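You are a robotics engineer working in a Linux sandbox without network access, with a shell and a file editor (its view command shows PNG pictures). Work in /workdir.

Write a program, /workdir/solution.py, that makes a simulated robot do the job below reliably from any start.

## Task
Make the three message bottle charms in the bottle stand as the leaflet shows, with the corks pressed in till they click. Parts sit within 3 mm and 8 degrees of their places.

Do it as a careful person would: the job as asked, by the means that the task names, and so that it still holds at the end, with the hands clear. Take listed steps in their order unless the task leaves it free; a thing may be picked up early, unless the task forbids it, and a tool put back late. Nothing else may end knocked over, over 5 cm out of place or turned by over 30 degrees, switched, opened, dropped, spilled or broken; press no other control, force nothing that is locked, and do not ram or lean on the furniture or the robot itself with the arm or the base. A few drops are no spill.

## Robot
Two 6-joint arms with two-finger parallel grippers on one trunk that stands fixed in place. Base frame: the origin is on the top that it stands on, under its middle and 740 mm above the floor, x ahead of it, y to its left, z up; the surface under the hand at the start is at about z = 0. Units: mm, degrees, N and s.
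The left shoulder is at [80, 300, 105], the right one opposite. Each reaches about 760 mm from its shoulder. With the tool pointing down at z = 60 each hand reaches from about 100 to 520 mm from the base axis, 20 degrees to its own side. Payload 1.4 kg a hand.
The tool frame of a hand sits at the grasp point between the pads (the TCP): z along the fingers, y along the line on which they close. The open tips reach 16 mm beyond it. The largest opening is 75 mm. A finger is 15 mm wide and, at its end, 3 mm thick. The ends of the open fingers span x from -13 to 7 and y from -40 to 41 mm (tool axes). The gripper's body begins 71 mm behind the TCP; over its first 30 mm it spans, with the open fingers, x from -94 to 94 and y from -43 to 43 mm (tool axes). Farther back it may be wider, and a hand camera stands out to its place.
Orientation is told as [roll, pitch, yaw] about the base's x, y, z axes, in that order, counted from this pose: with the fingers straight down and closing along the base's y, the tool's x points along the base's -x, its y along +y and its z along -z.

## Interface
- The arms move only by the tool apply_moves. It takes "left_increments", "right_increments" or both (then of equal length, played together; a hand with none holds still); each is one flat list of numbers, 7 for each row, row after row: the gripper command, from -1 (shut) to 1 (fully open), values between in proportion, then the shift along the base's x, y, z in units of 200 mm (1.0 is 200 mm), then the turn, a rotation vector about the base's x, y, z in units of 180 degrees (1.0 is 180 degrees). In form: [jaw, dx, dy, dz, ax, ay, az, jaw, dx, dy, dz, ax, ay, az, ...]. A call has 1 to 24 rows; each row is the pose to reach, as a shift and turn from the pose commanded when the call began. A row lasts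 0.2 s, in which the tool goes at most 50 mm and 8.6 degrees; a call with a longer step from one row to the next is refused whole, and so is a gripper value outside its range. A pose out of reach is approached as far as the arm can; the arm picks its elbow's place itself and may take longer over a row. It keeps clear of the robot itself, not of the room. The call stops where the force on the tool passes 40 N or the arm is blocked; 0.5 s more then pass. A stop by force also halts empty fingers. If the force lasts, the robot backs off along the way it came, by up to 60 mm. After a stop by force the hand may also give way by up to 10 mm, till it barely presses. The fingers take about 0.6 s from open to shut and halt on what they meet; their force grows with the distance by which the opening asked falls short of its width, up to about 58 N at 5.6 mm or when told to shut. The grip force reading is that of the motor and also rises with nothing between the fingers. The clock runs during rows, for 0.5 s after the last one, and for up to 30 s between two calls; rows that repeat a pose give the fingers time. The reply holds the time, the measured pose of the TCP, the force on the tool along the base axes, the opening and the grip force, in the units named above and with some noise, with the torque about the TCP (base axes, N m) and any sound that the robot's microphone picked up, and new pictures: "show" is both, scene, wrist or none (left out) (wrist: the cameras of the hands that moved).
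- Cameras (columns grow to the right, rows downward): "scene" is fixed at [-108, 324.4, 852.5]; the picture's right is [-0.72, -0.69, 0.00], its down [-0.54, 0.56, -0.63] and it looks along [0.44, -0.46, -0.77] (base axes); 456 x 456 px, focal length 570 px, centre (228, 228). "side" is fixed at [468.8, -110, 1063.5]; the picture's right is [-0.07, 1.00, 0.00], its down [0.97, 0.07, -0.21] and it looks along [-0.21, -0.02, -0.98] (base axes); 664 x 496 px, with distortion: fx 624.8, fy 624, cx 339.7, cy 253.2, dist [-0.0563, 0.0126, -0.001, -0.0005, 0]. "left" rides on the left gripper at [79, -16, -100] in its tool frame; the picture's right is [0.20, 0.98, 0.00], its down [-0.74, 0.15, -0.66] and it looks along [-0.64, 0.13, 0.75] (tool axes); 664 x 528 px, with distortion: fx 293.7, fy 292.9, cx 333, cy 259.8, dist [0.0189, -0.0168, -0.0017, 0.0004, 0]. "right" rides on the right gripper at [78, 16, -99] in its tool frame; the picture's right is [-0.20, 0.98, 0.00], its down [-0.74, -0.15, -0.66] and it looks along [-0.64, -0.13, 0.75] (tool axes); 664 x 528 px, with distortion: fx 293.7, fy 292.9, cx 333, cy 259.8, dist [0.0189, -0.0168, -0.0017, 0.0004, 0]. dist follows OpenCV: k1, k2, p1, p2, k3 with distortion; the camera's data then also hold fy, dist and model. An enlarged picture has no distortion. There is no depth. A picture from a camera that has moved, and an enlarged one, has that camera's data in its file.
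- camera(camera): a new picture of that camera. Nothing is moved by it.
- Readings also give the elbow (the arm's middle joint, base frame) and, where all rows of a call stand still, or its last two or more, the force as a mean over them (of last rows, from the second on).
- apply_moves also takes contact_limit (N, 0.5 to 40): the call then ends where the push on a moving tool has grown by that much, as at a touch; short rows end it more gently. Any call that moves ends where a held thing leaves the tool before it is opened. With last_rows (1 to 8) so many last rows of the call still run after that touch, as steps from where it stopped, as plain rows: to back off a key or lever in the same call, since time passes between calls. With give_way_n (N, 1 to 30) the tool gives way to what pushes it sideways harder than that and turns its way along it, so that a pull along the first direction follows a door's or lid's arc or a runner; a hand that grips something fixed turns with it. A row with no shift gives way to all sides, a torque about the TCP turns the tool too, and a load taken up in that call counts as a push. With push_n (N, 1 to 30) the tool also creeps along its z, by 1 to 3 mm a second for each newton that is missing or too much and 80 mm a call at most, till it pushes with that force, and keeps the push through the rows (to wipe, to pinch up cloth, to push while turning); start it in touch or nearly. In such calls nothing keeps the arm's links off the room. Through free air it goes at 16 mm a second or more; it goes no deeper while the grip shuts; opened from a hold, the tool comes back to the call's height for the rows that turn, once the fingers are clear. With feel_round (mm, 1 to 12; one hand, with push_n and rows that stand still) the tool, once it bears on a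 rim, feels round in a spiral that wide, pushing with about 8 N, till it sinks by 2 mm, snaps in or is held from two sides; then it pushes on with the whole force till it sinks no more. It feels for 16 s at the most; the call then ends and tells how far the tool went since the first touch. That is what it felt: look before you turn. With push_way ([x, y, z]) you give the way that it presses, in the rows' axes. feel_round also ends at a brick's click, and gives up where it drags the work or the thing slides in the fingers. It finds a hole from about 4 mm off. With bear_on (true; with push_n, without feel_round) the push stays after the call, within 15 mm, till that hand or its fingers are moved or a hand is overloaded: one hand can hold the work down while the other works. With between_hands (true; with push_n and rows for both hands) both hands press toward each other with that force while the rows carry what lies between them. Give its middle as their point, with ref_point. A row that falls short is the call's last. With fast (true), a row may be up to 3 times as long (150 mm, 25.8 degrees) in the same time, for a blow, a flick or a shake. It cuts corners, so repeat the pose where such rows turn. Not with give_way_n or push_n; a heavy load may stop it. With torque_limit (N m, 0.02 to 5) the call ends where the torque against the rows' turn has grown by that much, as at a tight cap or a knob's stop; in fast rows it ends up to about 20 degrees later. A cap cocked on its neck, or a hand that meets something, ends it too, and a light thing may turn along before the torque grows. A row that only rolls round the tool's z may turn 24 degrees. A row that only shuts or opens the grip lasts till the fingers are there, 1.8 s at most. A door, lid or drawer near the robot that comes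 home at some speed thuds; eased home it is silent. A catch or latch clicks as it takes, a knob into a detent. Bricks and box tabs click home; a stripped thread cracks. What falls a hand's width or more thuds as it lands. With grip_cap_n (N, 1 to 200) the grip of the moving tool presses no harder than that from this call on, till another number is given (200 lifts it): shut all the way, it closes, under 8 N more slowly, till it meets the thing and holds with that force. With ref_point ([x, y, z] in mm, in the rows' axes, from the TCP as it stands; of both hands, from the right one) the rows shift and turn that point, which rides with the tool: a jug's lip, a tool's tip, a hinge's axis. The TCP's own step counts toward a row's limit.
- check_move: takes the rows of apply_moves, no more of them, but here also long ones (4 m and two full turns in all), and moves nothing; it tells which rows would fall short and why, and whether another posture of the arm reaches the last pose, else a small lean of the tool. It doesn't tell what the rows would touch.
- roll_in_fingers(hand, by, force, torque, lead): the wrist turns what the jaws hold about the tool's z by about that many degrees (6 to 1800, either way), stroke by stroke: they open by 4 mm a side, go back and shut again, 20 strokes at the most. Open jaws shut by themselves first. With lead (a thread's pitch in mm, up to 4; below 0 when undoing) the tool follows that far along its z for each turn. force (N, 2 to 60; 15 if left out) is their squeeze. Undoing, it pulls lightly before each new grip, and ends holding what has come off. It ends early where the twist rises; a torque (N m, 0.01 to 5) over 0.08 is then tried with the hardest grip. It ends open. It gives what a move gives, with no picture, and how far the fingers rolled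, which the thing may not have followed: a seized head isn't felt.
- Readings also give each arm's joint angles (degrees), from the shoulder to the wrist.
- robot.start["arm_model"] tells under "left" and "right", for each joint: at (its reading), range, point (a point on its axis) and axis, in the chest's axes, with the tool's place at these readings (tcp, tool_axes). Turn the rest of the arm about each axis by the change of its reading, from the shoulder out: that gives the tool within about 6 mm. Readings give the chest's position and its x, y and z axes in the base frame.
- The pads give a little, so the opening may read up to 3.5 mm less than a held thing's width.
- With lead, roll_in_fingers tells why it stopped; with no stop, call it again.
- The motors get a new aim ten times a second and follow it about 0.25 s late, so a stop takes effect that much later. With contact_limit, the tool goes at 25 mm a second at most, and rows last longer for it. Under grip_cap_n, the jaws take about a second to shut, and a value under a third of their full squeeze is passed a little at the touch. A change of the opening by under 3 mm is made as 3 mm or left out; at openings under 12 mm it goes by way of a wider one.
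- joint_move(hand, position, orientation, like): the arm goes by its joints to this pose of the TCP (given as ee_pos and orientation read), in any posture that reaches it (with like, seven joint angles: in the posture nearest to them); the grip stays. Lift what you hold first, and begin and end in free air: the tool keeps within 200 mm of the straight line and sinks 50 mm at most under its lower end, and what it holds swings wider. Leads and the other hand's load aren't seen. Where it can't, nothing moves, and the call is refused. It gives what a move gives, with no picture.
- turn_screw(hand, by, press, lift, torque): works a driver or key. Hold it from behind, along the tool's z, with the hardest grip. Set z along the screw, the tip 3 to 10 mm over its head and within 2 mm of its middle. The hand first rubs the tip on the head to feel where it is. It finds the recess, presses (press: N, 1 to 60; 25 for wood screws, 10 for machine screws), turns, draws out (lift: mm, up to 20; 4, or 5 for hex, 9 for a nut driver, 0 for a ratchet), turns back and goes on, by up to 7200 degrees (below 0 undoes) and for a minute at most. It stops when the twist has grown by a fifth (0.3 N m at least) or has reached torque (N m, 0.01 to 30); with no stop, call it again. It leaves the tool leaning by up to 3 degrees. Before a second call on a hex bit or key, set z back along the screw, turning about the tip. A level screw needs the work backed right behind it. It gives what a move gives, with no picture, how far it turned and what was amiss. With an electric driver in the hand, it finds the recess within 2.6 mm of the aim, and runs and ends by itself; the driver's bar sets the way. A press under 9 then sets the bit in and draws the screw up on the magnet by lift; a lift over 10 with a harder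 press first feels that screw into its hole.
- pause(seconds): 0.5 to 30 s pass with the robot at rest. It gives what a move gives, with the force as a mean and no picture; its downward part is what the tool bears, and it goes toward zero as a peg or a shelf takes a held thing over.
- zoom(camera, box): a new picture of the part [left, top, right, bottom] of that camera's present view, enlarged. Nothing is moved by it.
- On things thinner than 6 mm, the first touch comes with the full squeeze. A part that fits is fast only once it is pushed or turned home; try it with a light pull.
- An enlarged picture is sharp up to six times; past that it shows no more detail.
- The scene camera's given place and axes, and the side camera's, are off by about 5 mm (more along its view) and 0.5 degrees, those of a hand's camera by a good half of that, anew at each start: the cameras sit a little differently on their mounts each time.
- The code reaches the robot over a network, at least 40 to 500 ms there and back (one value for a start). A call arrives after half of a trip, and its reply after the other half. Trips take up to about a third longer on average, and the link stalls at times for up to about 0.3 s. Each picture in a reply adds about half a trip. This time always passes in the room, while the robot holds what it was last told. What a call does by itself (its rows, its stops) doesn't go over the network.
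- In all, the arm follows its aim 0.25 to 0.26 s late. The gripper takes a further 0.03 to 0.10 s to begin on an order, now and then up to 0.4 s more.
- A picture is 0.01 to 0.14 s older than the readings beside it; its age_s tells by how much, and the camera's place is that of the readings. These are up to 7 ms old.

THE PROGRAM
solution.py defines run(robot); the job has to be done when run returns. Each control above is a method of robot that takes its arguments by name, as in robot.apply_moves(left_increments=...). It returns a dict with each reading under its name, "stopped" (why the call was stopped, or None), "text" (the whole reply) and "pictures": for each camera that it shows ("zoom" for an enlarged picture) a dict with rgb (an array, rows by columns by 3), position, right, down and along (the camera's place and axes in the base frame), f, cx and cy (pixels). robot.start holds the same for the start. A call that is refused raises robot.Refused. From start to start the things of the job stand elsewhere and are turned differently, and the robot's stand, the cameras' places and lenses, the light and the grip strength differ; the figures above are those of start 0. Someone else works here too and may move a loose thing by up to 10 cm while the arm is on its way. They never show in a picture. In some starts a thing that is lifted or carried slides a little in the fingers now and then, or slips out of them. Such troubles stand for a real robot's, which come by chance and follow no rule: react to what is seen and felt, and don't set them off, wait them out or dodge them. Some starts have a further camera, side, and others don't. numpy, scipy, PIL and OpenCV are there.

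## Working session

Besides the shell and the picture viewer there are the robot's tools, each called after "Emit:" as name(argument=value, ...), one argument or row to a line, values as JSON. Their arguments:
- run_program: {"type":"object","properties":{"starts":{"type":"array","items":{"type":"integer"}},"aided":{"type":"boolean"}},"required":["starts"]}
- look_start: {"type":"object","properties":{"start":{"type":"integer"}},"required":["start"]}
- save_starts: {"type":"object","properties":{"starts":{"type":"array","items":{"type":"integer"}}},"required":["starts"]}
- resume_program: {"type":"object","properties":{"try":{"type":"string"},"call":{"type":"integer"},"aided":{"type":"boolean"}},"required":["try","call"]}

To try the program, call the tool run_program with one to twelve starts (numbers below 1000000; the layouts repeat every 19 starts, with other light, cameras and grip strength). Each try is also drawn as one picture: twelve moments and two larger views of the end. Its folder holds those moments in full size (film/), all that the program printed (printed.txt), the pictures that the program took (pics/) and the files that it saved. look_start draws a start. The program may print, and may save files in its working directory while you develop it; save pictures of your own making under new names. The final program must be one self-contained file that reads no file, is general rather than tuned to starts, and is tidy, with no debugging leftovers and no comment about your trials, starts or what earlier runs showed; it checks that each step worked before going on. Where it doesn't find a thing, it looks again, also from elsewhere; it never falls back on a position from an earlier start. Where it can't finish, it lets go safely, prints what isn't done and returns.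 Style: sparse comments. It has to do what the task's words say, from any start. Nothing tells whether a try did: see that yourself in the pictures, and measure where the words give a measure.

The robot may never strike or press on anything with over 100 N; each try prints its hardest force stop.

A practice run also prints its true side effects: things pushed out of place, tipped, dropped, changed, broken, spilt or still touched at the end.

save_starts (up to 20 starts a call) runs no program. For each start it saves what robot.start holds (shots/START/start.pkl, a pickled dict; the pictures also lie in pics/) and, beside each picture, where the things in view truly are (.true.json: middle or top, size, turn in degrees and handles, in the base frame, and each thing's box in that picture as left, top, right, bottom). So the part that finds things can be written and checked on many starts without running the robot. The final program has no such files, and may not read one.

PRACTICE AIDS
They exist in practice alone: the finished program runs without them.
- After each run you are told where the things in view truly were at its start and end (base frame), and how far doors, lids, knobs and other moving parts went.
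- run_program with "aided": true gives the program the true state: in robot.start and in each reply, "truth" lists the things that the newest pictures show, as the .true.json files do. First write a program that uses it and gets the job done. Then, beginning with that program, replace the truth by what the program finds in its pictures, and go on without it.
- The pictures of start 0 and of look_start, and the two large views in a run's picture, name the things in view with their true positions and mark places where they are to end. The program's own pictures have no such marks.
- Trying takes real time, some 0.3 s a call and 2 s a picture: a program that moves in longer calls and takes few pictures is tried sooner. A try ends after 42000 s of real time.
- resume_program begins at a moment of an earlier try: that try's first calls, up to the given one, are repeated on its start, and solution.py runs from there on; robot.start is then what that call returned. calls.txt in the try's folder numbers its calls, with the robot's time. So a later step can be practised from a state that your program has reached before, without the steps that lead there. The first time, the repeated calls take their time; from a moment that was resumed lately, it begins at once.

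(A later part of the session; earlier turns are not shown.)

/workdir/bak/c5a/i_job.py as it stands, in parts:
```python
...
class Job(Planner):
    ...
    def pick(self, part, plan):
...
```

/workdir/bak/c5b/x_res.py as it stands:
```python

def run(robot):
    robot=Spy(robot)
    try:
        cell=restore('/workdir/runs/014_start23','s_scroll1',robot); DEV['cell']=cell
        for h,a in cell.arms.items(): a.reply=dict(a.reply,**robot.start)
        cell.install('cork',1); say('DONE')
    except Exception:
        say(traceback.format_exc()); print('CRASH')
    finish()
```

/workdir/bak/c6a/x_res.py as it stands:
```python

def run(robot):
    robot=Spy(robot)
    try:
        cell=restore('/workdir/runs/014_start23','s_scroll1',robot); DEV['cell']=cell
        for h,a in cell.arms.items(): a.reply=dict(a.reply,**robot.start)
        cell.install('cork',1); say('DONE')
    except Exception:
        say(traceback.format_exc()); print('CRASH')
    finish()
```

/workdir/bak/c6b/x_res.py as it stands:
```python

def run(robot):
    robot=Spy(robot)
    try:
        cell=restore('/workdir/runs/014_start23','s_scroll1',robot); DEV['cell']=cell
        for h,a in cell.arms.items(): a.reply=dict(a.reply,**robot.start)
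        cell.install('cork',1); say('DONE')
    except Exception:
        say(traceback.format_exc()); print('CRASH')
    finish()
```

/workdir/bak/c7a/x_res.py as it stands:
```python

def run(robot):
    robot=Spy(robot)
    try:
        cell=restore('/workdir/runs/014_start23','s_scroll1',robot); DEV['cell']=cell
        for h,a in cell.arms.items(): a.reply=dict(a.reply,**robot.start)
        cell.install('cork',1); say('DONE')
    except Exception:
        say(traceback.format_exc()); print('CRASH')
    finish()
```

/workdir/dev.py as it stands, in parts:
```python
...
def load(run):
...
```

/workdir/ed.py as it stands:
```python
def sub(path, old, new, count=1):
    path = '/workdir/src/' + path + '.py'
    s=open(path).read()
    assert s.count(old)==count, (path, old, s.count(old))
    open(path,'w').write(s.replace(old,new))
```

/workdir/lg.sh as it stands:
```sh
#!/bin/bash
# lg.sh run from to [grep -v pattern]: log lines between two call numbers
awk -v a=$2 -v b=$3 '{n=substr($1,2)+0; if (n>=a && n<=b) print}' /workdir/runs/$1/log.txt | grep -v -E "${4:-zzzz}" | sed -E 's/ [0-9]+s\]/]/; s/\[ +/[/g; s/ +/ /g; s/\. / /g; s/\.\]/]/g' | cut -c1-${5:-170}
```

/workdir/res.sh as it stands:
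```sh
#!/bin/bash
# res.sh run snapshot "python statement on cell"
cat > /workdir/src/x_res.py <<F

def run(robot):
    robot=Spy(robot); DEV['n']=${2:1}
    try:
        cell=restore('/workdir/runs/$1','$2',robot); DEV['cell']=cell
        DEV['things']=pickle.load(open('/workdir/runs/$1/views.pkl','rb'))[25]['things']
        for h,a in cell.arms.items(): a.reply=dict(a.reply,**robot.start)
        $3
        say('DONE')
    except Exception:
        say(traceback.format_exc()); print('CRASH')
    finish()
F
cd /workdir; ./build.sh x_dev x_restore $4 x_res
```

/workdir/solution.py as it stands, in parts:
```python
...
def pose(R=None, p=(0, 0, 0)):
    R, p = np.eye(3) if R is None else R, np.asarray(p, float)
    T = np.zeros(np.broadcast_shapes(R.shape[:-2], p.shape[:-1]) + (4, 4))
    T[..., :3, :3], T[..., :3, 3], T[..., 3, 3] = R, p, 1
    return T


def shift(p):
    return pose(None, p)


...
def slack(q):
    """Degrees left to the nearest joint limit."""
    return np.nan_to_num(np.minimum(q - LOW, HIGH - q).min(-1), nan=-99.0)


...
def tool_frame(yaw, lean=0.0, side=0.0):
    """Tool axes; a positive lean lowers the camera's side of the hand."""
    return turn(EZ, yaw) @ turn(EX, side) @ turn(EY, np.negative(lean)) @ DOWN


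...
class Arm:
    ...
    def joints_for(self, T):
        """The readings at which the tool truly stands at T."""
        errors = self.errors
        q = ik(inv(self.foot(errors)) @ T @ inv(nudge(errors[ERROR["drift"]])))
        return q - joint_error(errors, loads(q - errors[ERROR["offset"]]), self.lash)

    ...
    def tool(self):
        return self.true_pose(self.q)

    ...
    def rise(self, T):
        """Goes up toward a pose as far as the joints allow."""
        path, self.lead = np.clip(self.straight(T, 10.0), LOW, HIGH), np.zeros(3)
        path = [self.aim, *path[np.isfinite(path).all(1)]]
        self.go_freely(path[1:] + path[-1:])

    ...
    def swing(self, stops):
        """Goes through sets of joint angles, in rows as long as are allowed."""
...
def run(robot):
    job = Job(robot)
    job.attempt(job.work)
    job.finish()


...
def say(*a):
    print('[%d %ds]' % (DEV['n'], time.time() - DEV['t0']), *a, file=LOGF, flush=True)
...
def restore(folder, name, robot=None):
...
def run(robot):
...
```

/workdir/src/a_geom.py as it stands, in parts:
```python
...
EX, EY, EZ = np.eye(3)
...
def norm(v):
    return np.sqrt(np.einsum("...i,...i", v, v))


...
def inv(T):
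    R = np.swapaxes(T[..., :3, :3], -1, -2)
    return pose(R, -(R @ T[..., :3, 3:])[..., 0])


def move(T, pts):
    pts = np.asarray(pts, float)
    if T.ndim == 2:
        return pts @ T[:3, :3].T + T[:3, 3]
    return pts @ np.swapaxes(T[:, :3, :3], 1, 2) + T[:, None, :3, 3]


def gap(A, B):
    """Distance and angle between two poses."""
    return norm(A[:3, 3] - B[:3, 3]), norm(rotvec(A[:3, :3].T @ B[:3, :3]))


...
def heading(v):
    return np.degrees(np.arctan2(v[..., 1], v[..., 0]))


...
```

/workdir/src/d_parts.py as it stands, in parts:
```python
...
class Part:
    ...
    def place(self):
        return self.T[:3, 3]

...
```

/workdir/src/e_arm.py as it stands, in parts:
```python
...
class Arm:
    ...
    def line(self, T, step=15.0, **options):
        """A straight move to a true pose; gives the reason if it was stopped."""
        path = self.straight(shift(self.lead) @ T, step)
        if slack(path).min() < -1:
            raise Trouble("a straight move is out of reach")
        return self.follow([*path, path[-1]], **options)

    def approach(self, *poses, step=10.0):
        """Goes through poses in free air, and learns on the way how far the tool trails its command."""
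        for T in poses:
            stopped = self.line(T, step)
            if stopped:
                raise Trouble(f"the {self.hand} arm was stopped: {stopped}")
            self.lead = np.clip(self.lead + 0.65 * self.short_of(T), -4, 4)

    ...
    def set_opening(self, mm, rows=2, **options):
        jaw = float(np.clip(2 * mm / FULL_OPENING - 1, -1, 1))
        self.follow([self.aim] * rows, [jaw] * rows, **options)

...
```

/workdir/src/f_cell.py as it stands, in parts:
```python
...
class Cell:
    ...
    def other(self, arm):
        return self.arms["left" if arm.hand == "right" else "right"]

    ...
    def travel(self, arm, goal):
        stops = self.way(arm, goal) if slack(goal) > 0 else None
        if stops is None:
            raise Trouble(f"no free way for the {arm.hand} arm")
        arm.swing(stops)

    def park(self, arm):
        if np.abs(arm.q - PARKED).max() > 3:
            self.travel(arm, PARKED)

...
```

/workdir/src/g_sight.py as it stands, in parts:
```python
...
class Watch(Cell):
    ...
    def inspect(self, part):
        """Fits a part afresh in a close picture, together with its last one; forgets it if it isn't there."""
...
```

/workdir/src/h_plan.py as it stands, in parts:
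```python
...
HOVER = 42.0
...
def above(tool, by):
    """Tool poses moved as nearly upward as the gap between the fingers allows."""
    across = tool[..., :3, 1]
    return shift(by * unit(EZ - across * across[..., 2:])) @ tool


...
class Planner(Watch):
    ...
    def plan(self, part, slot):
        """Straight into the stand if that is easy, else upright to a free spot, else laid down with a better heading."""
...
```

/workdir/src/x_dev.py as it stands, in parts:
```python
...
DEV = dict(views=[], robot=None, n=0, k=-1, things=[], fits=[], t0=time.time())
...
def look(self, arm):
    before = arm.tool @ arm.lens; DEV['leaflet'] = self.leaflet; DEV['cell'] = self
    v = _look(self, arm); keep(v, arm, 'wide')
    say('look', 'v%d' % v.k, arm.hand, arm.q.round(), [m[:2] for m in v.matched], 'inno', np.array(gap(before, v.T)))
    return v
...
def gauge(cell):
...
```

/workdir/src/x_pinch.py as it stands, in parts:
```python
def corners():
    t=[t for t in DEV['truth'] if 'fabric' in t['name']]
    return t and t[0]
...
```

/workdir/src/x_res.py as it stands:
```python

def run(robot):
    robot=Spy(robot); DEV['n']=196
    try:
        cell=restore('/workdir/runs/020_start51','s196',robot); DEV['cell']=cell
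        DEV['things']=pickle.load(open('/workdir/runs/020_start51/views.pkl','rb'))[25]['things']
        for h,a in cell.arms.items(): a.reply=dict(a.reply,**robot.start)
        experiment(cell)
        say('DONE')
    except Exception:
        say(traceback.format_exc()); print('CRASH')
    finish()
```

```bash
cd /workdir; ./res.sh 020_start51 s196 "experiment(cell)" x_pinch; echo ok
```

```text
ok
```

View /workdir/runs/020_start51/film.png

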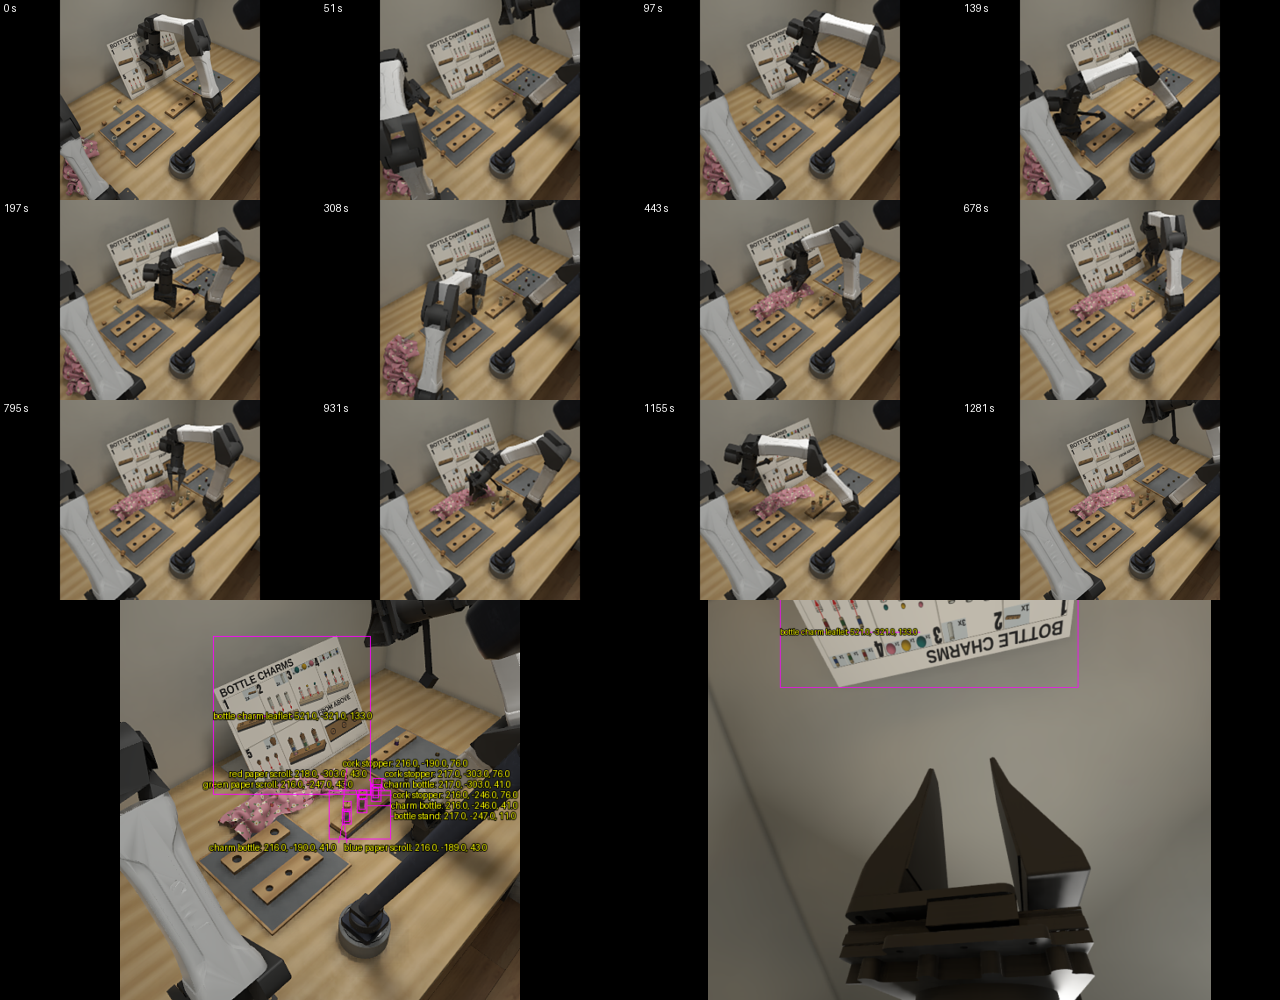

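Emit:
resume_program(
  try="020_start51",
  call=196,
  aided=true,
)

```text
start 51: the program ran to its end; ended at 329 s after 2 calls; force stops 0; side effects: none; picture: runs/022_start51/film.png
truly, at the start (base frame, mm): charm bottle middle [420.0, -13.0, 10.0], turned 89.0 degrees; pink glass pearl middle [223.0, -369.0, 7.0], turned -2.0 degrees; blue paper scroll middle [271.0, -566.0, 23.0], turned 58.0 degrees; charm bottle middle [382.0, 181.0, 10.0], turned 179.0 degrees; yellow glass pearl middle [288.0, -461.0, 15.0], turned 153.0 degrees; green paper scroll middle [225.0, -415.0, 23.0], turned 165.0 degrees; charm bottle middle [262.0, 120.0, 37.0], turned -113.0 degrees; teal glass pearl middle [240.0, -571.0, 15.0], turned -61.0 degrees; red paper scroll middle [237.0, -494.0, 23.0], turned -18.0 degrees; cork stopper middle [402.0, 86.0, 10.0], turned -101.0 degrees; cork stopper middle [466.0, -57.0, 10.0], turned 8.0 degrees; cork stopper middle [209.0, 125.0, 18.0], turned 39.0 degrees; bottle charm leaflet middle [521.0, -321.0, 133.0], turned -91.0 degrees; floral fabric middle [288.0, 280.0, 22.0], its own corners [[221.0, 370.0, 6.0], [161.0, 274.0, 0.0], [300.0, 191.0, 23.0], [410.0, 196.0, 1.0]], 23% lying open; bottle stand middle [217.0, -247.0, 11.0], turned -90.0 degrees; purple paper scroll middle [317.0, -527.0, 23.0], turned -90.0 degrees
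truly, at the end (base frame, mm): charm bottle middle [307.0, -187.0, 10.0], turned 28.0 degrees; pink glass pearl middle [223.0, -369.0, 7.0], turned -2.0 degrees; blue paper scroll middle [271.0, -566.0, 23.0], turned 58.0 degrees; charm bottle middle [382.0, 181.0, 10.0], turned 179.0 degrees; yellow glass pearl middle [288.0, -461.0, 15.0], turned 153.0 degrees; green paper scroll middle [225.0, -415.0, 23.0], turned 165.0 degrees; charm bottle middle [216.0, -247.0, 41.0], turned 159.0 degrees; teal glass pearl middle [240.0, -571.0, 15.0], turned -61.0 degrees; red paper scroll middle [237.0, -494.0, 23.0], turned -18.0 degrees; cork stopper middle [402.0, 86.0, 10.0], turned -101.0 degrees; cork stopper middle [466.0, -57.0, 10.0], turned 8.0 degrees; cork stopper middle [209.0, 125.0, 18.0], turned 39.0 degrees; floral fabric middle [288.0, 280.0, 22.0], its own corners [[221.0, 370.0, 6.0], [161.0, 274.0, 0.0], [300.0, 191.0, 23.0], [410.0, 196.0, 1.0]], 23% lying open; bottle stand middle [217.0, -247.0, 11.0], turned -90.0 degrees; bottle charm leaflet middle [521.0, -321.0, 133.0], turned -91.0 degrees
  r = _umath_linalg.det(a, signature=signature)
CRASH
```

```bash
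cd /workdir; tail -30 runs/022_start51/log.txt
```

```text
[198 4s] Traceback (most recent call last):
  File "solution.py", line 2568, in run
    experiment(cell)
    ~~~~~~~~~~^^^^^^
  File "solution.py", line 2559, in experiment
    pinch(cell,arm,[G@pose(tool_frame(-20),(414,198,16+z)) for z in (26,20,15,11,8,5,2)],'flat')
    ~~~~~^^^^^^^^^^^^^^^^^^^^^^^^^^^^^^^^^^^^^^^^^^^^^^^^^^^^^^^^^^^^^^^^^^^^^^^^^^^^^^^^^^^^^^^
  File "solution.py", line 2545, in pinch
    arm.swing([arm.joints_for(shift((0,0,100))@arm.tool), arm.joints_for(shift((0,0,60))@hover), arm.joints_for(hover)])
    ~~~~~~~~~^^^^^^^^^^^^^^^^^^^^^^^^^^^^^^^^^^^^^^^^^^^^^^^^^^^^^^^^^^^^^^^^^^^^^^^^^^^^^^^^^^^^^^^^^^^^^^^^^^^^^^^^^^^
  File "solution.py", line 1273, in swing
    if all(far < 38 and turned < 7.8 for far, turned in map(gap, poses, poses[1:])):
       ~~~^^^^^^^^^^^^^^^^^^^^^^^^^^^^^^^^^^^^^^^^^^^^^^^^^^^^^^^^^^^^^^^^^^^^^^^^^
  File "solution.py", line 1273, in <genexpr>
    if all(far < 38 and turned < 7.8 for far, turned in map(gap, poses, poses[1:])):
                                                        ~~~^^^^^^^^^^^^^^^^^^^^^^^
  File "solution.py", line 76, in gap
    return norm(A[:3, 3] - B[:3, 3]), norm(rotvec(A[:3, :3].T @ B[:3, :3]))
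                                           ~~~~~~^^^^^^^^^^^^^^^^^^^^^^^^^
  File "solution.py", line 44, in rotvec
    return Rotation.from_matrix(R).as_rotvec(degrees=True)
           ~~~~~~~~~~~~~~~~~~~~^^^
  File "scipy/spatial/transform/_rotation.pyx", line 1159, in scipy.spatial.transform._rotation.Rotation.from_matrix
    u, s, vh = gufunc(a, signature=signature)
               ~~~~~~^^^^^^^^^^^^^^^^^^^^^^^^
    raise LinAlgError("SVD did not converge")
numpy.linalg.LinAlgError: SVD did not converge
```

```bash
cd /workdir; python3 - <<'E'
from ed import sub
sub('x_pinch',"""            arm.swing([arm.joints_for(shift((0,0,100))@arm.tool), arm.joints_for(shift((0,0,60))@hover), arm.joints_for(hover)])""",
"""            if arm.tool[2,3]<110: arm.rise(shift((0,0,50))@arm.tool)
            qs=[arm.joints_for(shift((0,0,z))@hover) for z in (45,0)]
            say('qs',qs); arm.swing([q for q in qs if np.isfinite(q).all()])""")
E
./res.sh 020_start51 s196 "experiment(cell)" x_pinch; python3 - <<'E'
import sys; sys.argv=['x']
exec(open('/workdir/solution.py').read().split('def run(robot):\n    robot=Spy')[0])
cell=restore('/workdir/runs/020_start51','s196')
arm=cell.arms['left']
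for T in (pose(tool_frame(-20),(414,198,18)),pose(tool_frame(-90),(300,160,28))):
    for z in (0,40,85): print(arm.joints_for(shift((0,0,z))@T), slack(arm.joints_for(shift((0,0,z))@T)))
E
```

```text
[-16.56  33.15  -4.19  59.47   0.07   0.05] 27.529581299101743
[-16.5   31.44 -10.75  67.75   0.07   0.11] 19.251674246120302
[-16.44  31.16 -20.56  77.84   0.07   0.17] 9.163974336697535
[-37.75   9.72  26.02  52.55   0.39  48.87] 34.45070908235289
[-37.63   7.16  19.49  61.65   0.39  48.98] 25.34904287605434
[-37.5    5.9   10.58  71.82   0.39  49.11] 15.177527718955957
```

Emit:
resume_program(
  try="020_start51",
  call=196,
  aided=true,
)

```text
start 51: the program ran to its end; ended at 511 s after 137 calls; force stops 0; side effects: none; picture: runs/023_start51/film.png
truly, at the start (base frame, mm): charm bottle middle [420.0, -13.0, 10.0], turned 89.0 degrees; pink glass pearl middle [223.0, -369.0, 7.0], turned -2.0 degrees; blue paper scroll middle [271.0, -566.0, 23.0], turned 58.0 degrees; charm bottle middle [382.0, 181.0, 10.0], turned 179.0 degrees; yellow glass pearl middle [288.0, -461.0, 15.0], turned 153.0 degrees; green paper scroll middle [225.0, -415.0, 23.0], turned 165.0 degrees; charm bottle middle [262.0, 120.0, 37.0], turned -113.0 degrees; teal glass pearl middle [240.0, -571.0, 15.0], turned -61.0 degrees; red paper scroll middle [237.0, -494.0, 23.0], turned -18.0 degrees; cork stopper middle [402.0, 86.0, 10.0], turned -101.0 degrees; cork stopper middle [466.0, -57.0, 10.0], turned 8.0 degrees; cork stopper middle [209.0, 125.0, 18.0], turned 39.0 degrees; bottle charm leaflet middle [521.0, -321.0, 133.0], turned -91.0 degrees; floral fabric middle [288.0, 280.0, 22.0], its own corners [[221.0, 370.0, 6.0], [161.0, 274.0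, 0.0], [300.0, 191.0, 23.0], [410.0, 196.0, 1.0]], 23% lying open; bottle stand middle [217.0, -247.0, 11.0], turned -90.0 degrees; purple paper scroll middle [317.0, -527.0, 23.0], turned -90.0 degrees
truly, at the end (base frame, mm): charm bottle middle [307.0, -187.0, 10.0], turned 28.0 degrees; pink glass pearl middle [223.0, -369.0, 7.0], turned -2.0 degrees; blue paper scroll middle [271.0, -566.0, 23.0], turned 58.0 degrees; charm bottle middle [382.0, 181.0, 10.0], turned 179.0 degrees; yellow glass pearl middle [288.0, -461.0, 15.0], turned 153.0 degrees; green paper scroll middle [225.0, -415.0, 23.0], turned 165.0 degrees; charm bottle middle [216.0, -247.0, 41.0], turned 159.0 degrees; teal glass pearl middle [240.0, -571.0, 15.0], turned -61.0 degrees; red paper scroll middle [237.0, -494.0, 23.0], turned -18.0 degrees; cork stopper middle [402.0, 86.0, 10.0], turned -101.0 degrees; cork stopper middle [466.0, -57.0, 10.0], turned 8.0 degrees; cork stopper middle [209.0, 125.0, 18.0], turned 39.0 degrees; floral fabric middle [290.0, 280.0, 21.0], its own corners [[220.0, 370.0, 5.0], [161.0, 274.0, 0.0], [302.0, 190.0, 20.0], [410.0, 197.0, 0.0]], 23% lying open; bottle board middle [257.0, 8.0, 10.0], turned -90.0 degrees; bottle stand middle [217.0, -247.0, 11.0], turned -90.0 degrees; bottle charm leaflet middle [521.0, -321.0, 133.0], turned -91.0 degrees
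```

```bash
cd /workdir; grep -E "PINCH|jaw 0" runs/023_start51/log.txt | cut -c1-200
```

```text
[204 21s]   jaw 0 {'grip_cap_n': 20} 0.0 2.8
[206 24s] PINCH flat tcp [414.5 197.7  41.9] corners [300. 191.  23. 410. 196.   1.] moved [1. 0. 1. 0.] [0. 0. 0.]
[213 43s]   jaw 0 {'grip_cap_n': 20} 0.0 0.1
[215 46s] PINCH flat tcp [413.5 198.2  36. ] corners [300. 191.  24. 410. 196.   1.] moved [0. 0. 0. 0.] [0. 0. 0.]
[222 70s]   jaw 0 {'grip_cap_n': 20} 0.0 0.0
[224 74s] PINCH flat tcp [413.9 197.9  31.3] corners [300. 191.  24. 410. 196.   1.] moved [0. 0. 0. 0.] [0. 0. 0.]
[231 103s]   jaw 0 {'grip_cap_n': 20} 0.2 0.1
[233 108s] PINCH flat tcp [413.6 197.8  26.2] corners [300. 191.  24. 410. 196.   1.] moved [0. 0. 0. 0.] [0. 0. 0.]
[240 135s]   jaw 0 {'grip_cap_n': 20} 0.0 0.1
[242 141s] PINCH flat tcp [414.5 197.9  23.2] corners [300. 191.  24. 410. 196.   1.] moved [0. 0. 0. 0.] [0. 0. 0.]
[249 171s]   jaw 0 {'grip_cap_n': 20} 0.2 0.1
[251 177s] PINCH flat tcp [412.7 198.2  20.5] corners [300. 191.  24. 410. 196.   1.] moved [0. 0. 1. 0.] [0. 0. 0.]
[258 205s]   jaw 0 {'grip_cap_n': 20} 0.0 45.1
[260 211s] PINCH flat tcp [413.7 198.4  18.3] corners [300. 191.  23. 410. 196.   1.] moved [1. 0. 4. 1.] [ 2.  0. -1.]
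[268 220s]   jaw 0 {'grip_cap_n': 20} 0.0 0.0
[270 222s] PINCH raised, wide side away tcp [299.2 142.7  28.5] corners [302. 190.  20. 410. 197.   0.] moved [0. 0. 0. 0.] [0. 0. 0.]
[277 228s]   jaw 0 {'grip_cap_n': 20} 0.5 0.1
[279 230s] PINCH raised, wide side away tcp [300.6 150.   28.8] corners [302. 190.  20. 410. 197.   0.] moved [0. 0. 0. 0.] [0. 0. 0.]
[286 237s]   jaw 0 {'grip_cap_n': 20} 0.0 0.2
[288 239s] PINCH raised, wide side away tcp [299.4 155.8  28. ] corners [302. 190.  20. 410. 197.   0.] moved [0. 0. 0. 0.] [0. 0. 0.]
[295 250s]   jaw 0 {'grip_cap_n': 20} 0.0 0.2
[297 252s] PINCH raised, wide side away tcp [300.  160.9  28.3] corners [302. 190.  20. 410. 197.   0.] moved [1. 0. 0. 0.] [0. 0. 0.]
[304 262s]   jaw 0 {'grip_cap_n': 20} 0.0 0.1
[306 263s] PINCH raised, wide side away tcp [299.3 165.7  27.2] corners [302. 190.  20. 410. 197.   0.] moved [1. 0. 0. 0.] [0. 0. 0.]
[313 279s]   jaw 0 {'grip_cap_n': 20} 0.0 0.1
[315 283s] PINCH raised, wide side away tcp [300.2 171.8  28.3] corners [302. 190.  20. 410. 197.   0.] moved [0. 0. 0. 0.] [0. 0. 0.]
[322 298s]   jaw 0 {'grip_cap_n': 20} 0.0 0.1
[324 302s] PINCH raised, wide side away tcp [300.1 176.7  27. ] corners [302. 190.  20. 410. 197.   0.] moved [0. 0. 0. 0.] [0. 0. 0.]
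[331 316s]   jaw 0 {'grip_cap_n': 20} 0.0 0.1
[333 320s] PINCH raised, wide side away tcp [300.8 179.8  27.8] corners [302. 190.  20. 410. 197.   0.] moved [0. 0. 0. 0.] [0. 0. 0.]
```

```bash
cd /workdir; cat vs.py | head -30; ./lg.sh 020_start51 196 235 "line|look" 200 | head -40; ./lg.sh 021_start51 196 300 "line|look|NOT" 200 | head -50
```

```text
# vs.py run cols scale view... -> v/a.png
from dev import *
V=load(sys.argv[1]); ims=[]
for k in map(int,sys.argv[4:]):
    im=cv2.imread(V[k]['file']); s=float(sys.argv[3])*664/im.shape[1]
    ims.append(label(cv2.resize(im,None,fx=s,fy=s,interpolation=cv2.INTER_AREA),f"v{k} n{V[k]['n']} {V[k]['hand']}"))
mont(ims,int(sys.argv[2]),'v/a.png')
[196] NOFOLLOW f45 bottle [306 -185.4 10.1] [0.47 -0.88 -0 ] err [0.3 0.6 0.1] tilt 90/90
[196] TROUBLE install bottle 2 the bottle does not show where it was
[196] BEGIN install bottle 0 clock 322.1
[200] seen f46 bottle [381.3 181.9 8.3] [-0.03 1 0.06] q0.64 c0.68 m0.020 k1.0 err [1.6 -0.3 -1.7] tilt 86/89
[200] seated [381.3 181.2 9.9] err [1.6 -1 -0.1] tilt 89/89
[200] PLAN bottle [381 181 10] [-0.02 1 0.01] right relay cost 125 at [-14.9 0 26.9] lean 132 open 33.5 4s
[202] jaw 33.5 {} 32.8 0.1
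[205] follow f47 bottle [379.3 182.1 11.5] [-0.01 1 0.02] err [-0.4 -0.1 1.5] tilt 89/89
[205] seated [379.5 183.9 10.7] err [-0.2 1.7 0.7] tilt 89/89
[210] jaw 0 {'grip_cap_n': 20} 19.3 16.1
[211] command off [0.4 2.5 6.9]
[212] command off [-0.2 -4.6 -6 ]
[214] gauge f48 bottle [327.7 -275 57.7] [0.97 -0.26 0.01] q0.42 at [-14.6 0.4 27.5] ax [-0.74 -0.01 0.67] err [2.7 -1 -0.3] tilt 90/90
[219] jaw 35.5 {} 35.1 0.0
[222] NOFOLLOW f49 bottle [329.1 -280.4 11.5] [0.97 -0.25 0.01] err [4.1 -0.4 0.5] tilt 90/89
[225] seen f50 bottle [326.2 -280.9 9.2] [0.97 -0.23 0.05] q0.67 c0.79 m0.011 k1.0 err [1.1 -1 -1.8] tilt 87/89
[225] seated [326.1 -280.8 10 ] err [1 -0.9 -1 ] tilt 90/89
[225] PLAN bottle [326 -281 10] [0.97 -0.24 0 ] right relay cost 86 at [19 0 13.5] lean 90 open 33.5 3s
[226] jaw 33.5 {} 35.1 0.0
[229] follow f51 bottle [325.1 -280.7 10.5] [0.98 -0.21 0.01] err [0.1 -0.8 -0.5] tilt 90/89
[229] seated [325.3 -280.8 10.1] err [0.3 -0.9 -0.9] tilt 90/89
[234] jaw 0 {'grip_cap_n': 20} 19.4 15.8
[196] BEGIN install bottle 0 clock 322.8
[200] seen f0 bottle [381.5 182.2 8.5] [-0.03 1 0.06] q0.70 c0.68 m0.021 k1.0 err [1.8 -0 -1.5] tilt 86/89
[200] seated [381.5 181.6 9.9] err [1.8 -0.6 -0.1] tilt 89/89
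[200] PLAN bottle [381 182 10] [-0.02 1 0.01] right relay cost 142 at [-14.9 0 26.9] lean 132 open 33.5 fab 9 4s
[200] DRAW ('left', 'cost 50', array([0., 0., -1]), array([382., 166., 32]), array([22., -12., 0]))
[201] jaw 15.600000000000001 {} 17.3 0.1
[205] follow f1 bottle [380.4 181.3 9.9] [0.01 1 0.01] err [0.5 -0.8 -0.1] tilt 89/89
[205] seated [380.4 181.2 9.8] err [0.6 -0.9 -0.2] tilt 90/89
[215] jaw 23.6 {} 23.9 0.0
[222] seen f5 bottle [390.8 174.1 7.6] [-0.13 0.99 -0.02] q0.61 c0.56 m0.012 k1.0 err [3.8 -3 -2.4] tilt 91/89
[222] seated [391.1 176 10 ] err [4 -1.2 0 ] tilt 90/89
[225] PLAN bottle [391 176 10] [-0.13 0.99 -0 ] right relay cost 93 at [-17.7 -0 22.9] lean 118 open 27.5 fab 19 6s
[227] jaw 27.5 {} 26.8 0.1
[230] follow f9 bottle [388.6 176.6 10.6] [-0.1 0.99 -0 ] err [1.6 -0.5 0.6] tilt 90/89
[230] seated [388.6 177.1 10.2] err [1.6 -0 0.2] tilt 90/89
[237] jaw 0 {'grip_cap_n': 35} 19.1 35.4
[242] gauge f12 bottle [354 -256.9 52.5] [0.15 -0.99 0.03] q0.51 at [-17.6 0.5 26.6] ax [-0.9 0 0.44] err [1 -2.1 -0.5] tilt 88/89
[247] jaw 35.5 {} 35.1 0.1
[250] follow f13 bottle [350.6 -256.5 10.2] [0.17 -0.99 0.02] err [0.6 -1.7 -1.8] tilt 89/89
[250] seated [350.6 -257 10.1] err [0.6 -2.1 -1.9] tilt 90/89
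[250] PLAN bottle [351 -257 10] [0.17 -0.99 0.01] right home cost 44 at [-3.9 0 17.4] lean -48 open 33.5 fab 429 2s
[251] jaw 33.5 {} 35.1 0.0
[255] follow f14 bottle [351.3 -254.5 13.3] [0.14 -0.99 0.02] err [1.3 0.4 1.3] tilt 89/89
[255] seated [351.3 -254.3 13.4] err [1.3 0.6 1.4] tilt 90/89
[260] jaw 0 {'grip_cap_n': 35} 19.1 33.8
[264] gauge f15 bottle [215.2 -187 83.7] [0.02 -0.02 1 ] q0.56 at [-4.4 -0.3 16.3] ax [0.75 -0.01 -0.66] err [-0.7 2.1 0.7] tilt 2/0
[268] gauge f16 bottle [216.3 -192.5 57.9] [-0.01 0 1 ] q0.62 at [-5.7 0.7 21 ] ax [0.74 0 -0.67] err [0.4 -0.4 -3.1] tilt 1/1
[275] jaw 35.5 {} 34.9 0.1
[279] PEER 0 v28 slant 0 []
[279] follow f17 bottle [215.4 -189.9 40.8] [-0.01 0 1 ] err [0.4 0.2 -0.2] tilt 0/0
[279] seated [215.2 -189.8 41 ] err [0.3 0.3 -0 ] tilt 0/0
[279] DONE
```

```bash
cd /workdir; grep -E "look|PEER" runs/021_start51/log.txt | head -8 | cut -c1-100; python3 vs.py 021_start51 3 0.75 0 1 2 3 4 5 6 7 8
```

```text
[199 218s] look v0 left [-18.  20.  -5.  79. -11. -97.] [] inno [1.29 0.03]
[204 234s] look v2 left [-29.  21.   1.  66.   0.  57.] ['bo'] inno [0.37 0.1 ]
[218 287s] look v6 left [-24.  15.   1.  62.   6.  47.] ['bo'] inno [0.88 0.12]
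[221 291s] look v8 left [-12.  29. -18.  80.  24.  63.] ['bo'] inno [1.17 0.2 ]
[229 314s] look v13 right [ 51.  60. -61.  68. -17. -42.] [] inno [0.39 0.09]
[241 373s] look v17 right [ 21.  11.  15.  71.  27. 105.] ['st'] inno [1.24 0.26]
[249 417s] look v19 right [ 20.  11.  16.  70.  26. 104.] ['sc', 'st'] inno [0.84 0.1 ]
[254 428s] look v21 right [  -9.   16.   14.   77.  -38. -113.] ['st'] inno [0.66 0.13]
```

View /workdir/v/a.png

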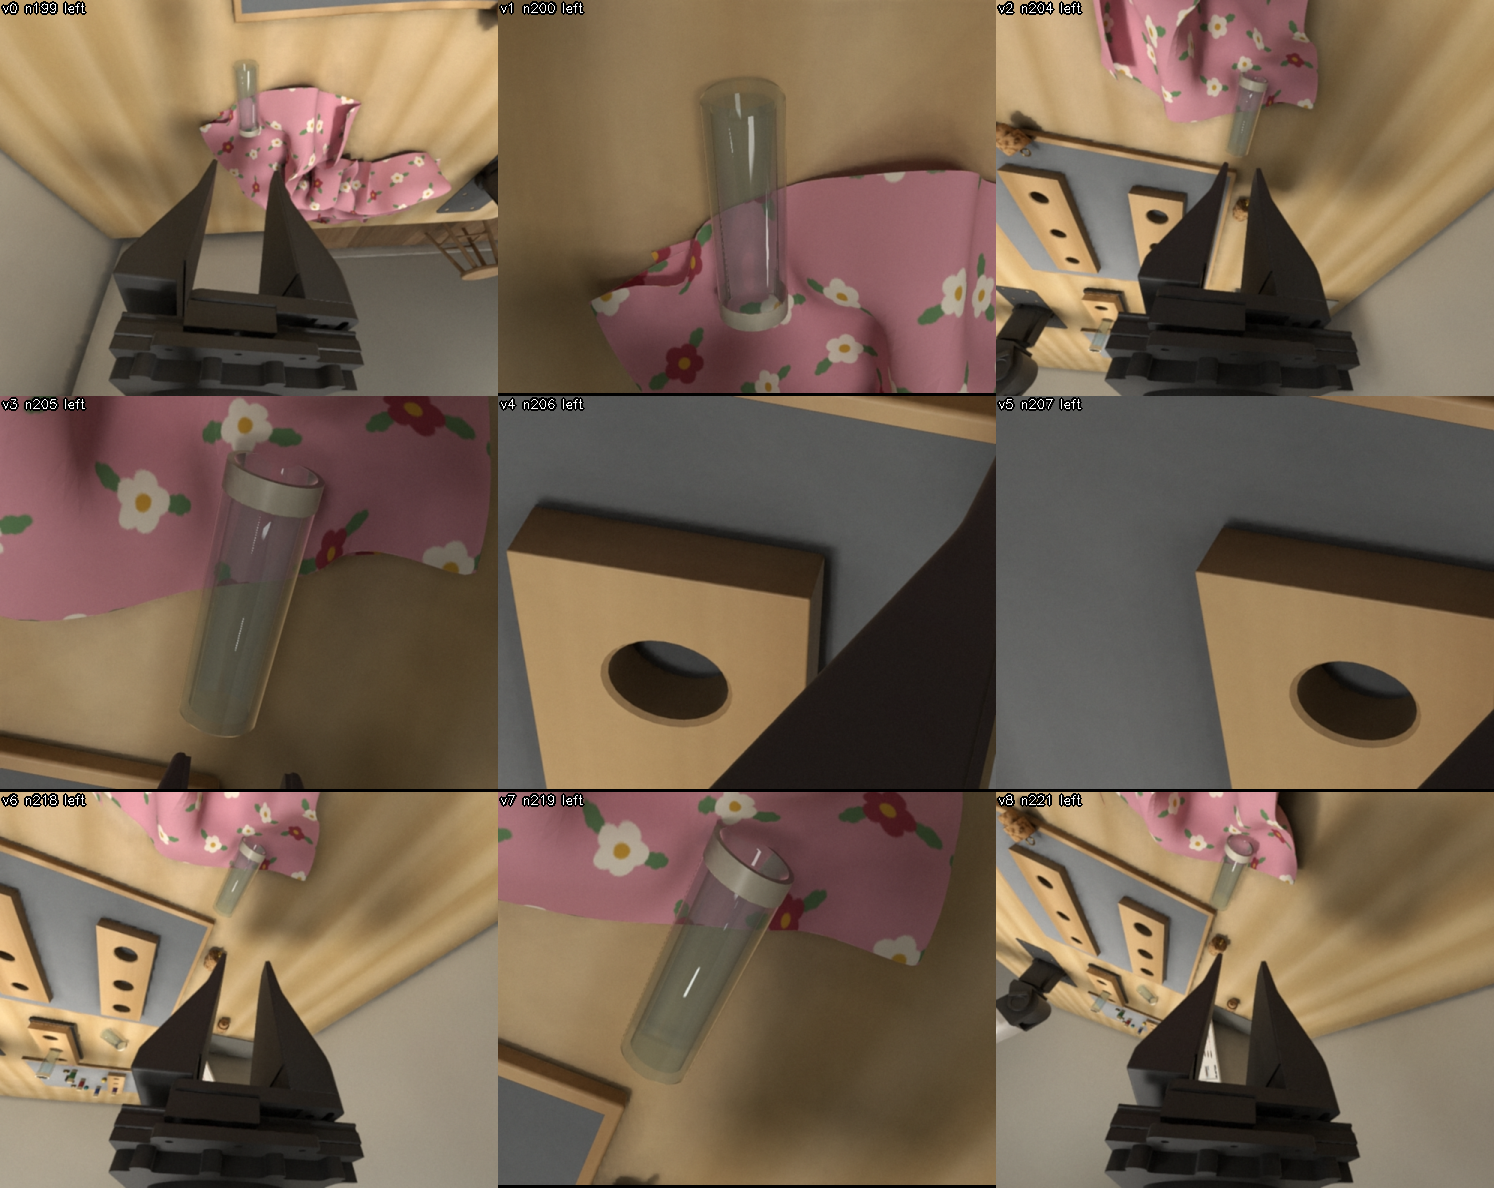

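```bash
cd /workdir; python3 vs.py 021_start51 3 0.75 13 14 17 18 19 20; python3 - <<'E'
import pickle
for r in ('021_start51',):
    V=pickle.load(open(f'/workdir/runs/{r}/views.pkl','rb'))
    for k,v in enumerate(V[:24]):
        t=[t for t in v['truth'] or [] if 'fabric' in t['name']]
        print(k,v['n'],t and (t[0]['centre'],t[0]['own_corners'],t[0]['top_z']))
E
```

```text
0 199 ([288.0, 280.0, 22.0], [[221.0, 370.0, 6.0], [161.0, 274.0, 0.0], [300.0, 191.0, 23.0], [410.0, 196.0, 1.0]], 62.0)
1 200 ([288.0, 280.0, 22.0], [[221.0, 370.0, 6.0], [161.0, 274.0, 0.0], [300.0, 191.0, 23.0], [410.0, 196.0, 1.0]], 62.0)
2 204 ([288.0, 280.0, 22.0], [[221.0, 370.0, 6.0], [161.0, 274.0, 0.0], [300.0, 191.0, 23.0], [410.0, 196.0, 1.0]], 62.0)
3 205 ([288.0, 280.0, 22.0], [[221.0, 370.0, 6.0], [161.0, 274.0, 0.0], [300.0, 191.0, 23.0], [410.0, 196.0, 1.0]], 62.0)
4 206 ([288.0, 280.0, 22.0], [[221.0, 370.0, 6.0], [161.0, 274.0, 0.0], [300.0, 191.0, 23.0], [410.0, 196.0, 1.0]], 62.0)
5 207 ([288.0, 280.0, 22.0], [[221.0, 370.0, 6.0], [161.0, 274.0, 0.0], [300.0, 191.0, 23.0], [410.0, 196.0, 1.0]], 62.0)
6 218 ([289.0, 280.0, 22.0], [[221.0, 370.0, 5.0], [161.0, 274.0, 0.0], [299.0, 188.0, 22.0], [411.0, 198.0, 1.0]], 60.0)
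7 219 ([289.0, 280.0, 22.0], [[221.0, 370.0, 5.0], [161.0, 274.0, 0.0], [299.0, 188.0, 22.0], [411.0, 198.0, 1.0]], 60.0)
8 221 ([289.0, 280.0, 22.0], [[221.0, 370.0, 5.0], [161.0, 274.0, 0.0], [299.0, 188.0, 22.0], [411.0, 198.0, 1.0]], 60.0)
9 222 ([289.0, 280.0, 22.0], [[221.0, 370.0, 5.0], [161.0, 274.0, 0.0], [299.0, 188.0, 22.0], [411.0, 198.0, 1.0]], 60.0)
10 223 ([289.0, 280.0, 22.0], [[221.0, 370.0, 5.0], [161.0, 274.0, 0.0], [299.0, 188.0, 22.0], [411.0, 198.0, 1.0]], 60.0)
11 224 ([289.0, 280.0, 22.0], [[221.0, 370.0, 5.0], [161.0, 274.0, 0.0], [299.0, 188.0, 22.0], [411.0, 198.0, 1.0]], 60.0)
12 225 ([289.0, 280.0, 22.0], [[221.0, 370.0, 5.0], [161.0, 274.0, 0.0], [299.0, 188.0, 22.0], [411.0, 198.0, 1.0]], 60.0)
13 229 ([289.0, 280.0, 22.0], [[221.0, 370.0, 5.0], [161.0, 274.0, 0.0], [299.0, 188.0, 22.0], [411.0, 198.0, 1.0]], 60.0)
14 230 ([289.0, 280.0, 22.0], [[221.0, 370.0, 5.0], [161.0, 274.0, 0.0], [299.0, 188.0, 22.0], [411.0, 198.0, 1.0]], 60.0)
15 231 ([289.0, 280.0, 22.0], [[221.0, 370.0, 5.0], [161.0, 274.0, 0.0], [299.0, 188.0, 22.0], [411.0, 198.0, 1.0]], 60.0)
16 232 ([289.0, 280.0, 22.0], [[221.0, 370.0, 5.0], [161.0, 274.0, 0.0], [299.0, 188.0, 22.0], [411.0, 198.0, 1.0]], 60.0)
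17 241 ([390.0, -144.0, 23.0], [[475.0, 14.0, 0.0], [354.0, 45.0, 12.0], [339.0, -313.0, 31.0], [364.0, -325.0, 0.0]], 63.0)
18 242 ([390.0, -144.0, 23.0], [[475.0, 14.0, 0.0], [355.0, 45.0, 12.0], [339.0, -313.0, 31.0], [364.0, -325.0, 0.0]], 63.0)
19 249 ([388.0, -144.0, 17.0], [[475.0, 13.0, 0.0], [356.0, 44.0, 12.0], [327.0, -314.0, 4.0], [364.0, -325.0, 0.0]], 63.0)
20 250 ([388.0, -144.0, 17.0], [[475.0, 13.0, 0.0], [356.0, 44.0, 12.0], [327.0, -314.0, 4.0], [364.0, -325.0, 0.0]], 63.0)
21 254 ([388.0, -144.0, 17.0], [[475.0, 13.0, 0.0], [356.0, 44.0, 12.0], [327.0, -314.0, 4.0], [364.0, -325.0, 0.0]], 63.0)
22 255 ([388.0, -144.0, 17.0], [[475.0, 13.0, 0.0], [356.0, 44.0, 12.0], [327.0, -314.0, 4.0], [364.0, -325.0, 0.0]], 63.0)
23 263 ([331.0, -126.0, 42.0], [[477.0, -14.0, 0.0], [366.0, 43.0, 8.0], [225.0, -243.0, 20.0], [222.0, -246.0, 88.0]], 122.0)
```

View /workdir/v/a.png

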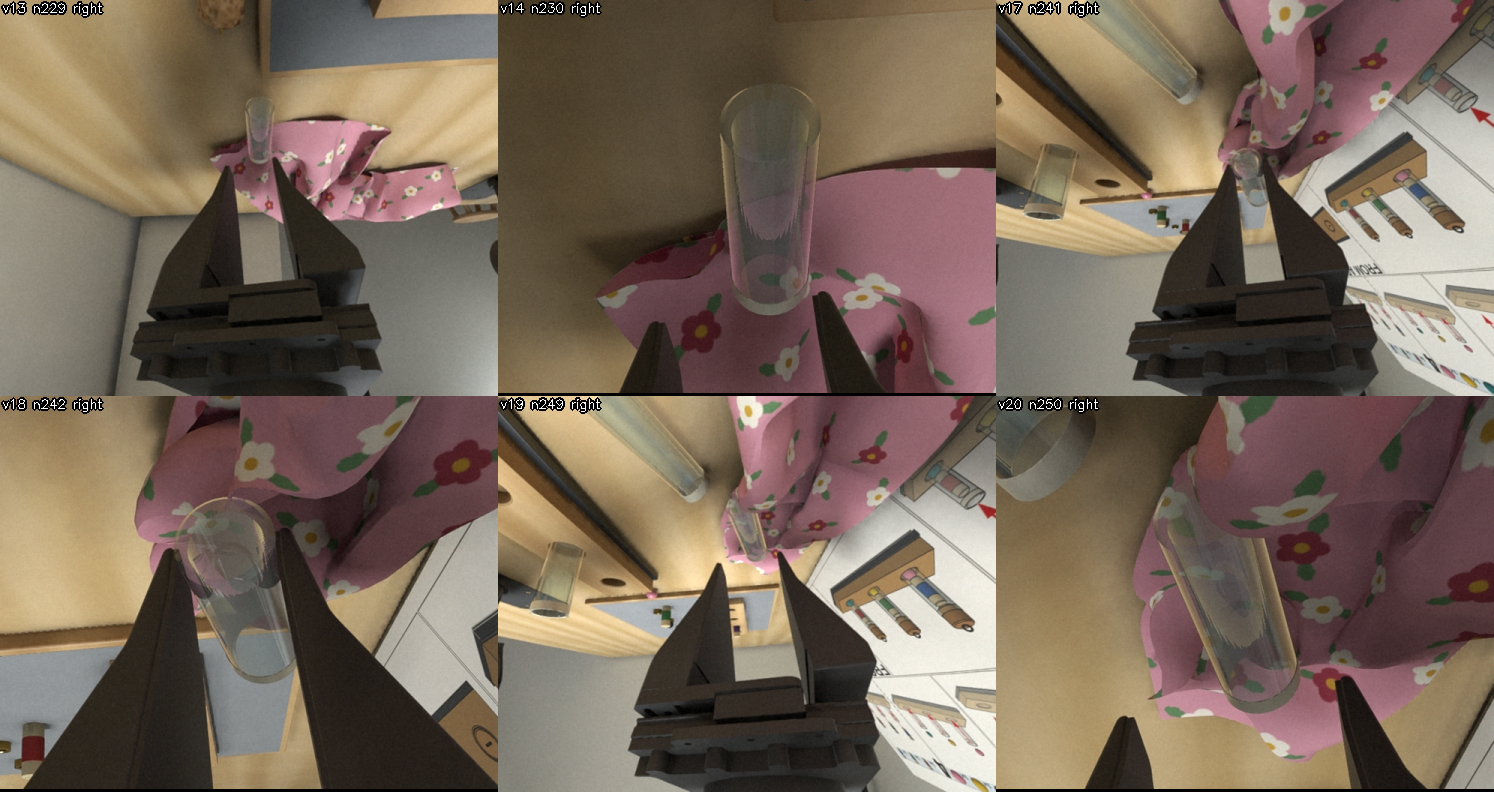

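```bash
cd /workdir; cat >> src/x_pinch.py <<'E'
def trial(cell, arm, part, tool, opening, jaw, cap, tag):
    cell.park(cell.other(arm)); arm.set_opening(opening)
    if arm.tool[2,3]<90 and gap(arm.tool,above(tool,HOVER))[0]<40 and gap(arm.tool,tool)[1]<10: arm.line(above(tool,HOVER))
    else: cell.travel(arm, arm.joints_for(above(tool, HOVER)))
    cell.look(arm); a=corners()
    arm.approach(*[above(tool, by) for by in (26, 14, 6, 0, 0)])
    at=arm.tool
    arm.set_opening(jaw, rows=5, grip_cap_n=cap)
    arm.line(above(tool,35)); cell.look(arm); b=corners()
    d=np.array(b['own_corners'])-np.array(a['own_corners']); G=gauge(cell)
    say('PINCH',tag,'tcp',move(inv(G),at[:3,3]).round(1),at[:3,2].round(2),'x',at[:3,0].round(2),'moved',norm(d).round(),np.subtract(b['centre'],a['centre']), [t['centre'] for t in DEV['truth'] if 'charm bottle'==t['name']])
    arm.approach(above(tool,8),above(tool,2)); arm.line(tool); arm.set_opening(opening); arm.rise(above(tool,HOVER))
def experiment2(cell):
    part=max([p for p in cell.parts if p.kind=='bottle'],key=lambda p:p.place[1])
    cell.inspect(part); plan=cell.plan(part,0)
    left=cell.arms['left']
    for along in (-20,-12):
        trial(cell,left,part,pose(tool_frame(heading(part.axis)+180),part.place+along*part.axis+12*EZ),30,0,35,'narrow side %d'%along)
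    trial(cell,plan.arm,part,plan.pick.tool,30,16,200,'plan, opening 16')
    trial(cell,plan.arm,part,plan.pick.tool,30,0,35,'plan, shut')
E
./res.sh 020_start51 s196 "experiment2(cell)" x_pinch
```

```text
(no output)
```

Emit:
resume_program(
  try="020_start51",
  call=196,
  aided=true,
)

```text
start 51: the program ran to its end; ended at 434 s after 70 calls; force stops 0; side effects: none; picture: runs/024_start51/film.png
truly, at the start (base frame, mm): charm bottle middle [420.0, -13.0, 10.0], turned 89.0 degrees; pink glass pearl middle [223.0, -369.0, 7.0], turned -2.0 degrees; blue paper scroll middle [271.0, -566.0, 23.0], turned 58.0 degrees; charm bottle middle [382.0, 181.0, 10.0], turned 179.0 degrees; yellow glass pearl middle [288.0, -461.0, 15.0], turned 153.0 degrees; green paper scroll middle [225.0, -415.0, 23.0], turned 165.0 degrees; charm bottle middle [262.0, 120.0, 37.0], turned -113.0 degrees; teal glass pearl middle [240.0, -571.0, 15.0], turned -61.0 degrees; red paper scroll middle [237.0, -494.0, 23.0], turned -18.0 degrees; cork stopper middle [402.0, 86.0, 10.0], turned -101.0 degrees; cork stopper middle [466.0, -57.0, 10.0], turned 8.0 degrees; cork stopper middle [209.0, 125.0, 18.0], turned 39.0 degrees; bottle charm leaflet middle [521.0, -321.0, 133.0], turned -91.0 degrees; floral fabric middle [288.0, 280.0, 22.0], its own corners [[221.0, 370.0, 6.0], [161.0, 274.0, 0.0], [300.0, 191.0, 23.0], [410.0, 196.0, 1.0]], 23% lying open; bottle stand middle [217.0, -247.0, 11.0], turned -90.0 degrees; purple paper scroll middle [317.0, -527.0, 23.0], turned -90.0 degrees
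truly, at the end (base frame, mm): charm bottle middle [307.0, -187.0, 10.0], turned 28.0 degrees; pink glass pearl middle [223.0, -369.0, 7.0], turned -2.0 degrees; blue paper scroll middle [271.0, -566.0, 23.0], turned 58.0 degrees; charm bottle middle [383.0, 185.0, 10.0], turned -180.0 degrees; yellow glass pearl middle [288.0, -461.0, 15.0], turned 153.0 degrees; green paper scroll middle [225.0, -415.0, 23.0], turned 165.0 degrees; charm bottle middle [216.0, -247.0, 41.0], turned 159.0 degrees; teal glass pearl middle [240.0, -571.0, 15.0], turned -61.0 degrees; red paper scroll middle [237.0, -494.0, 23.0], turned -18.0 degrees; cork stopper middle [402.0, 86.0, 10.0], turned -101.0 degrees; cork stopper middle [466.0, -57.0, 10.0], turned 8.0 degrees; cork stopper middle [209.0, 125.0, 18.0], turned 39.0 degrees; floral fabric middle [289.0, 280.0, 21.0], its own corners [[221.0, 370.0, 6.0], [161.0, 274.0, 0.0], [298.0, 188.0, 22.0], [410.0, 198.0, 1.0]], 24% lying open; bottle board middle [257.0, 8.0, 10.0], turned -90.0 degrees; bottle stand middle [217.0, -247.0, 11.0], turned -90.0 degrees
```

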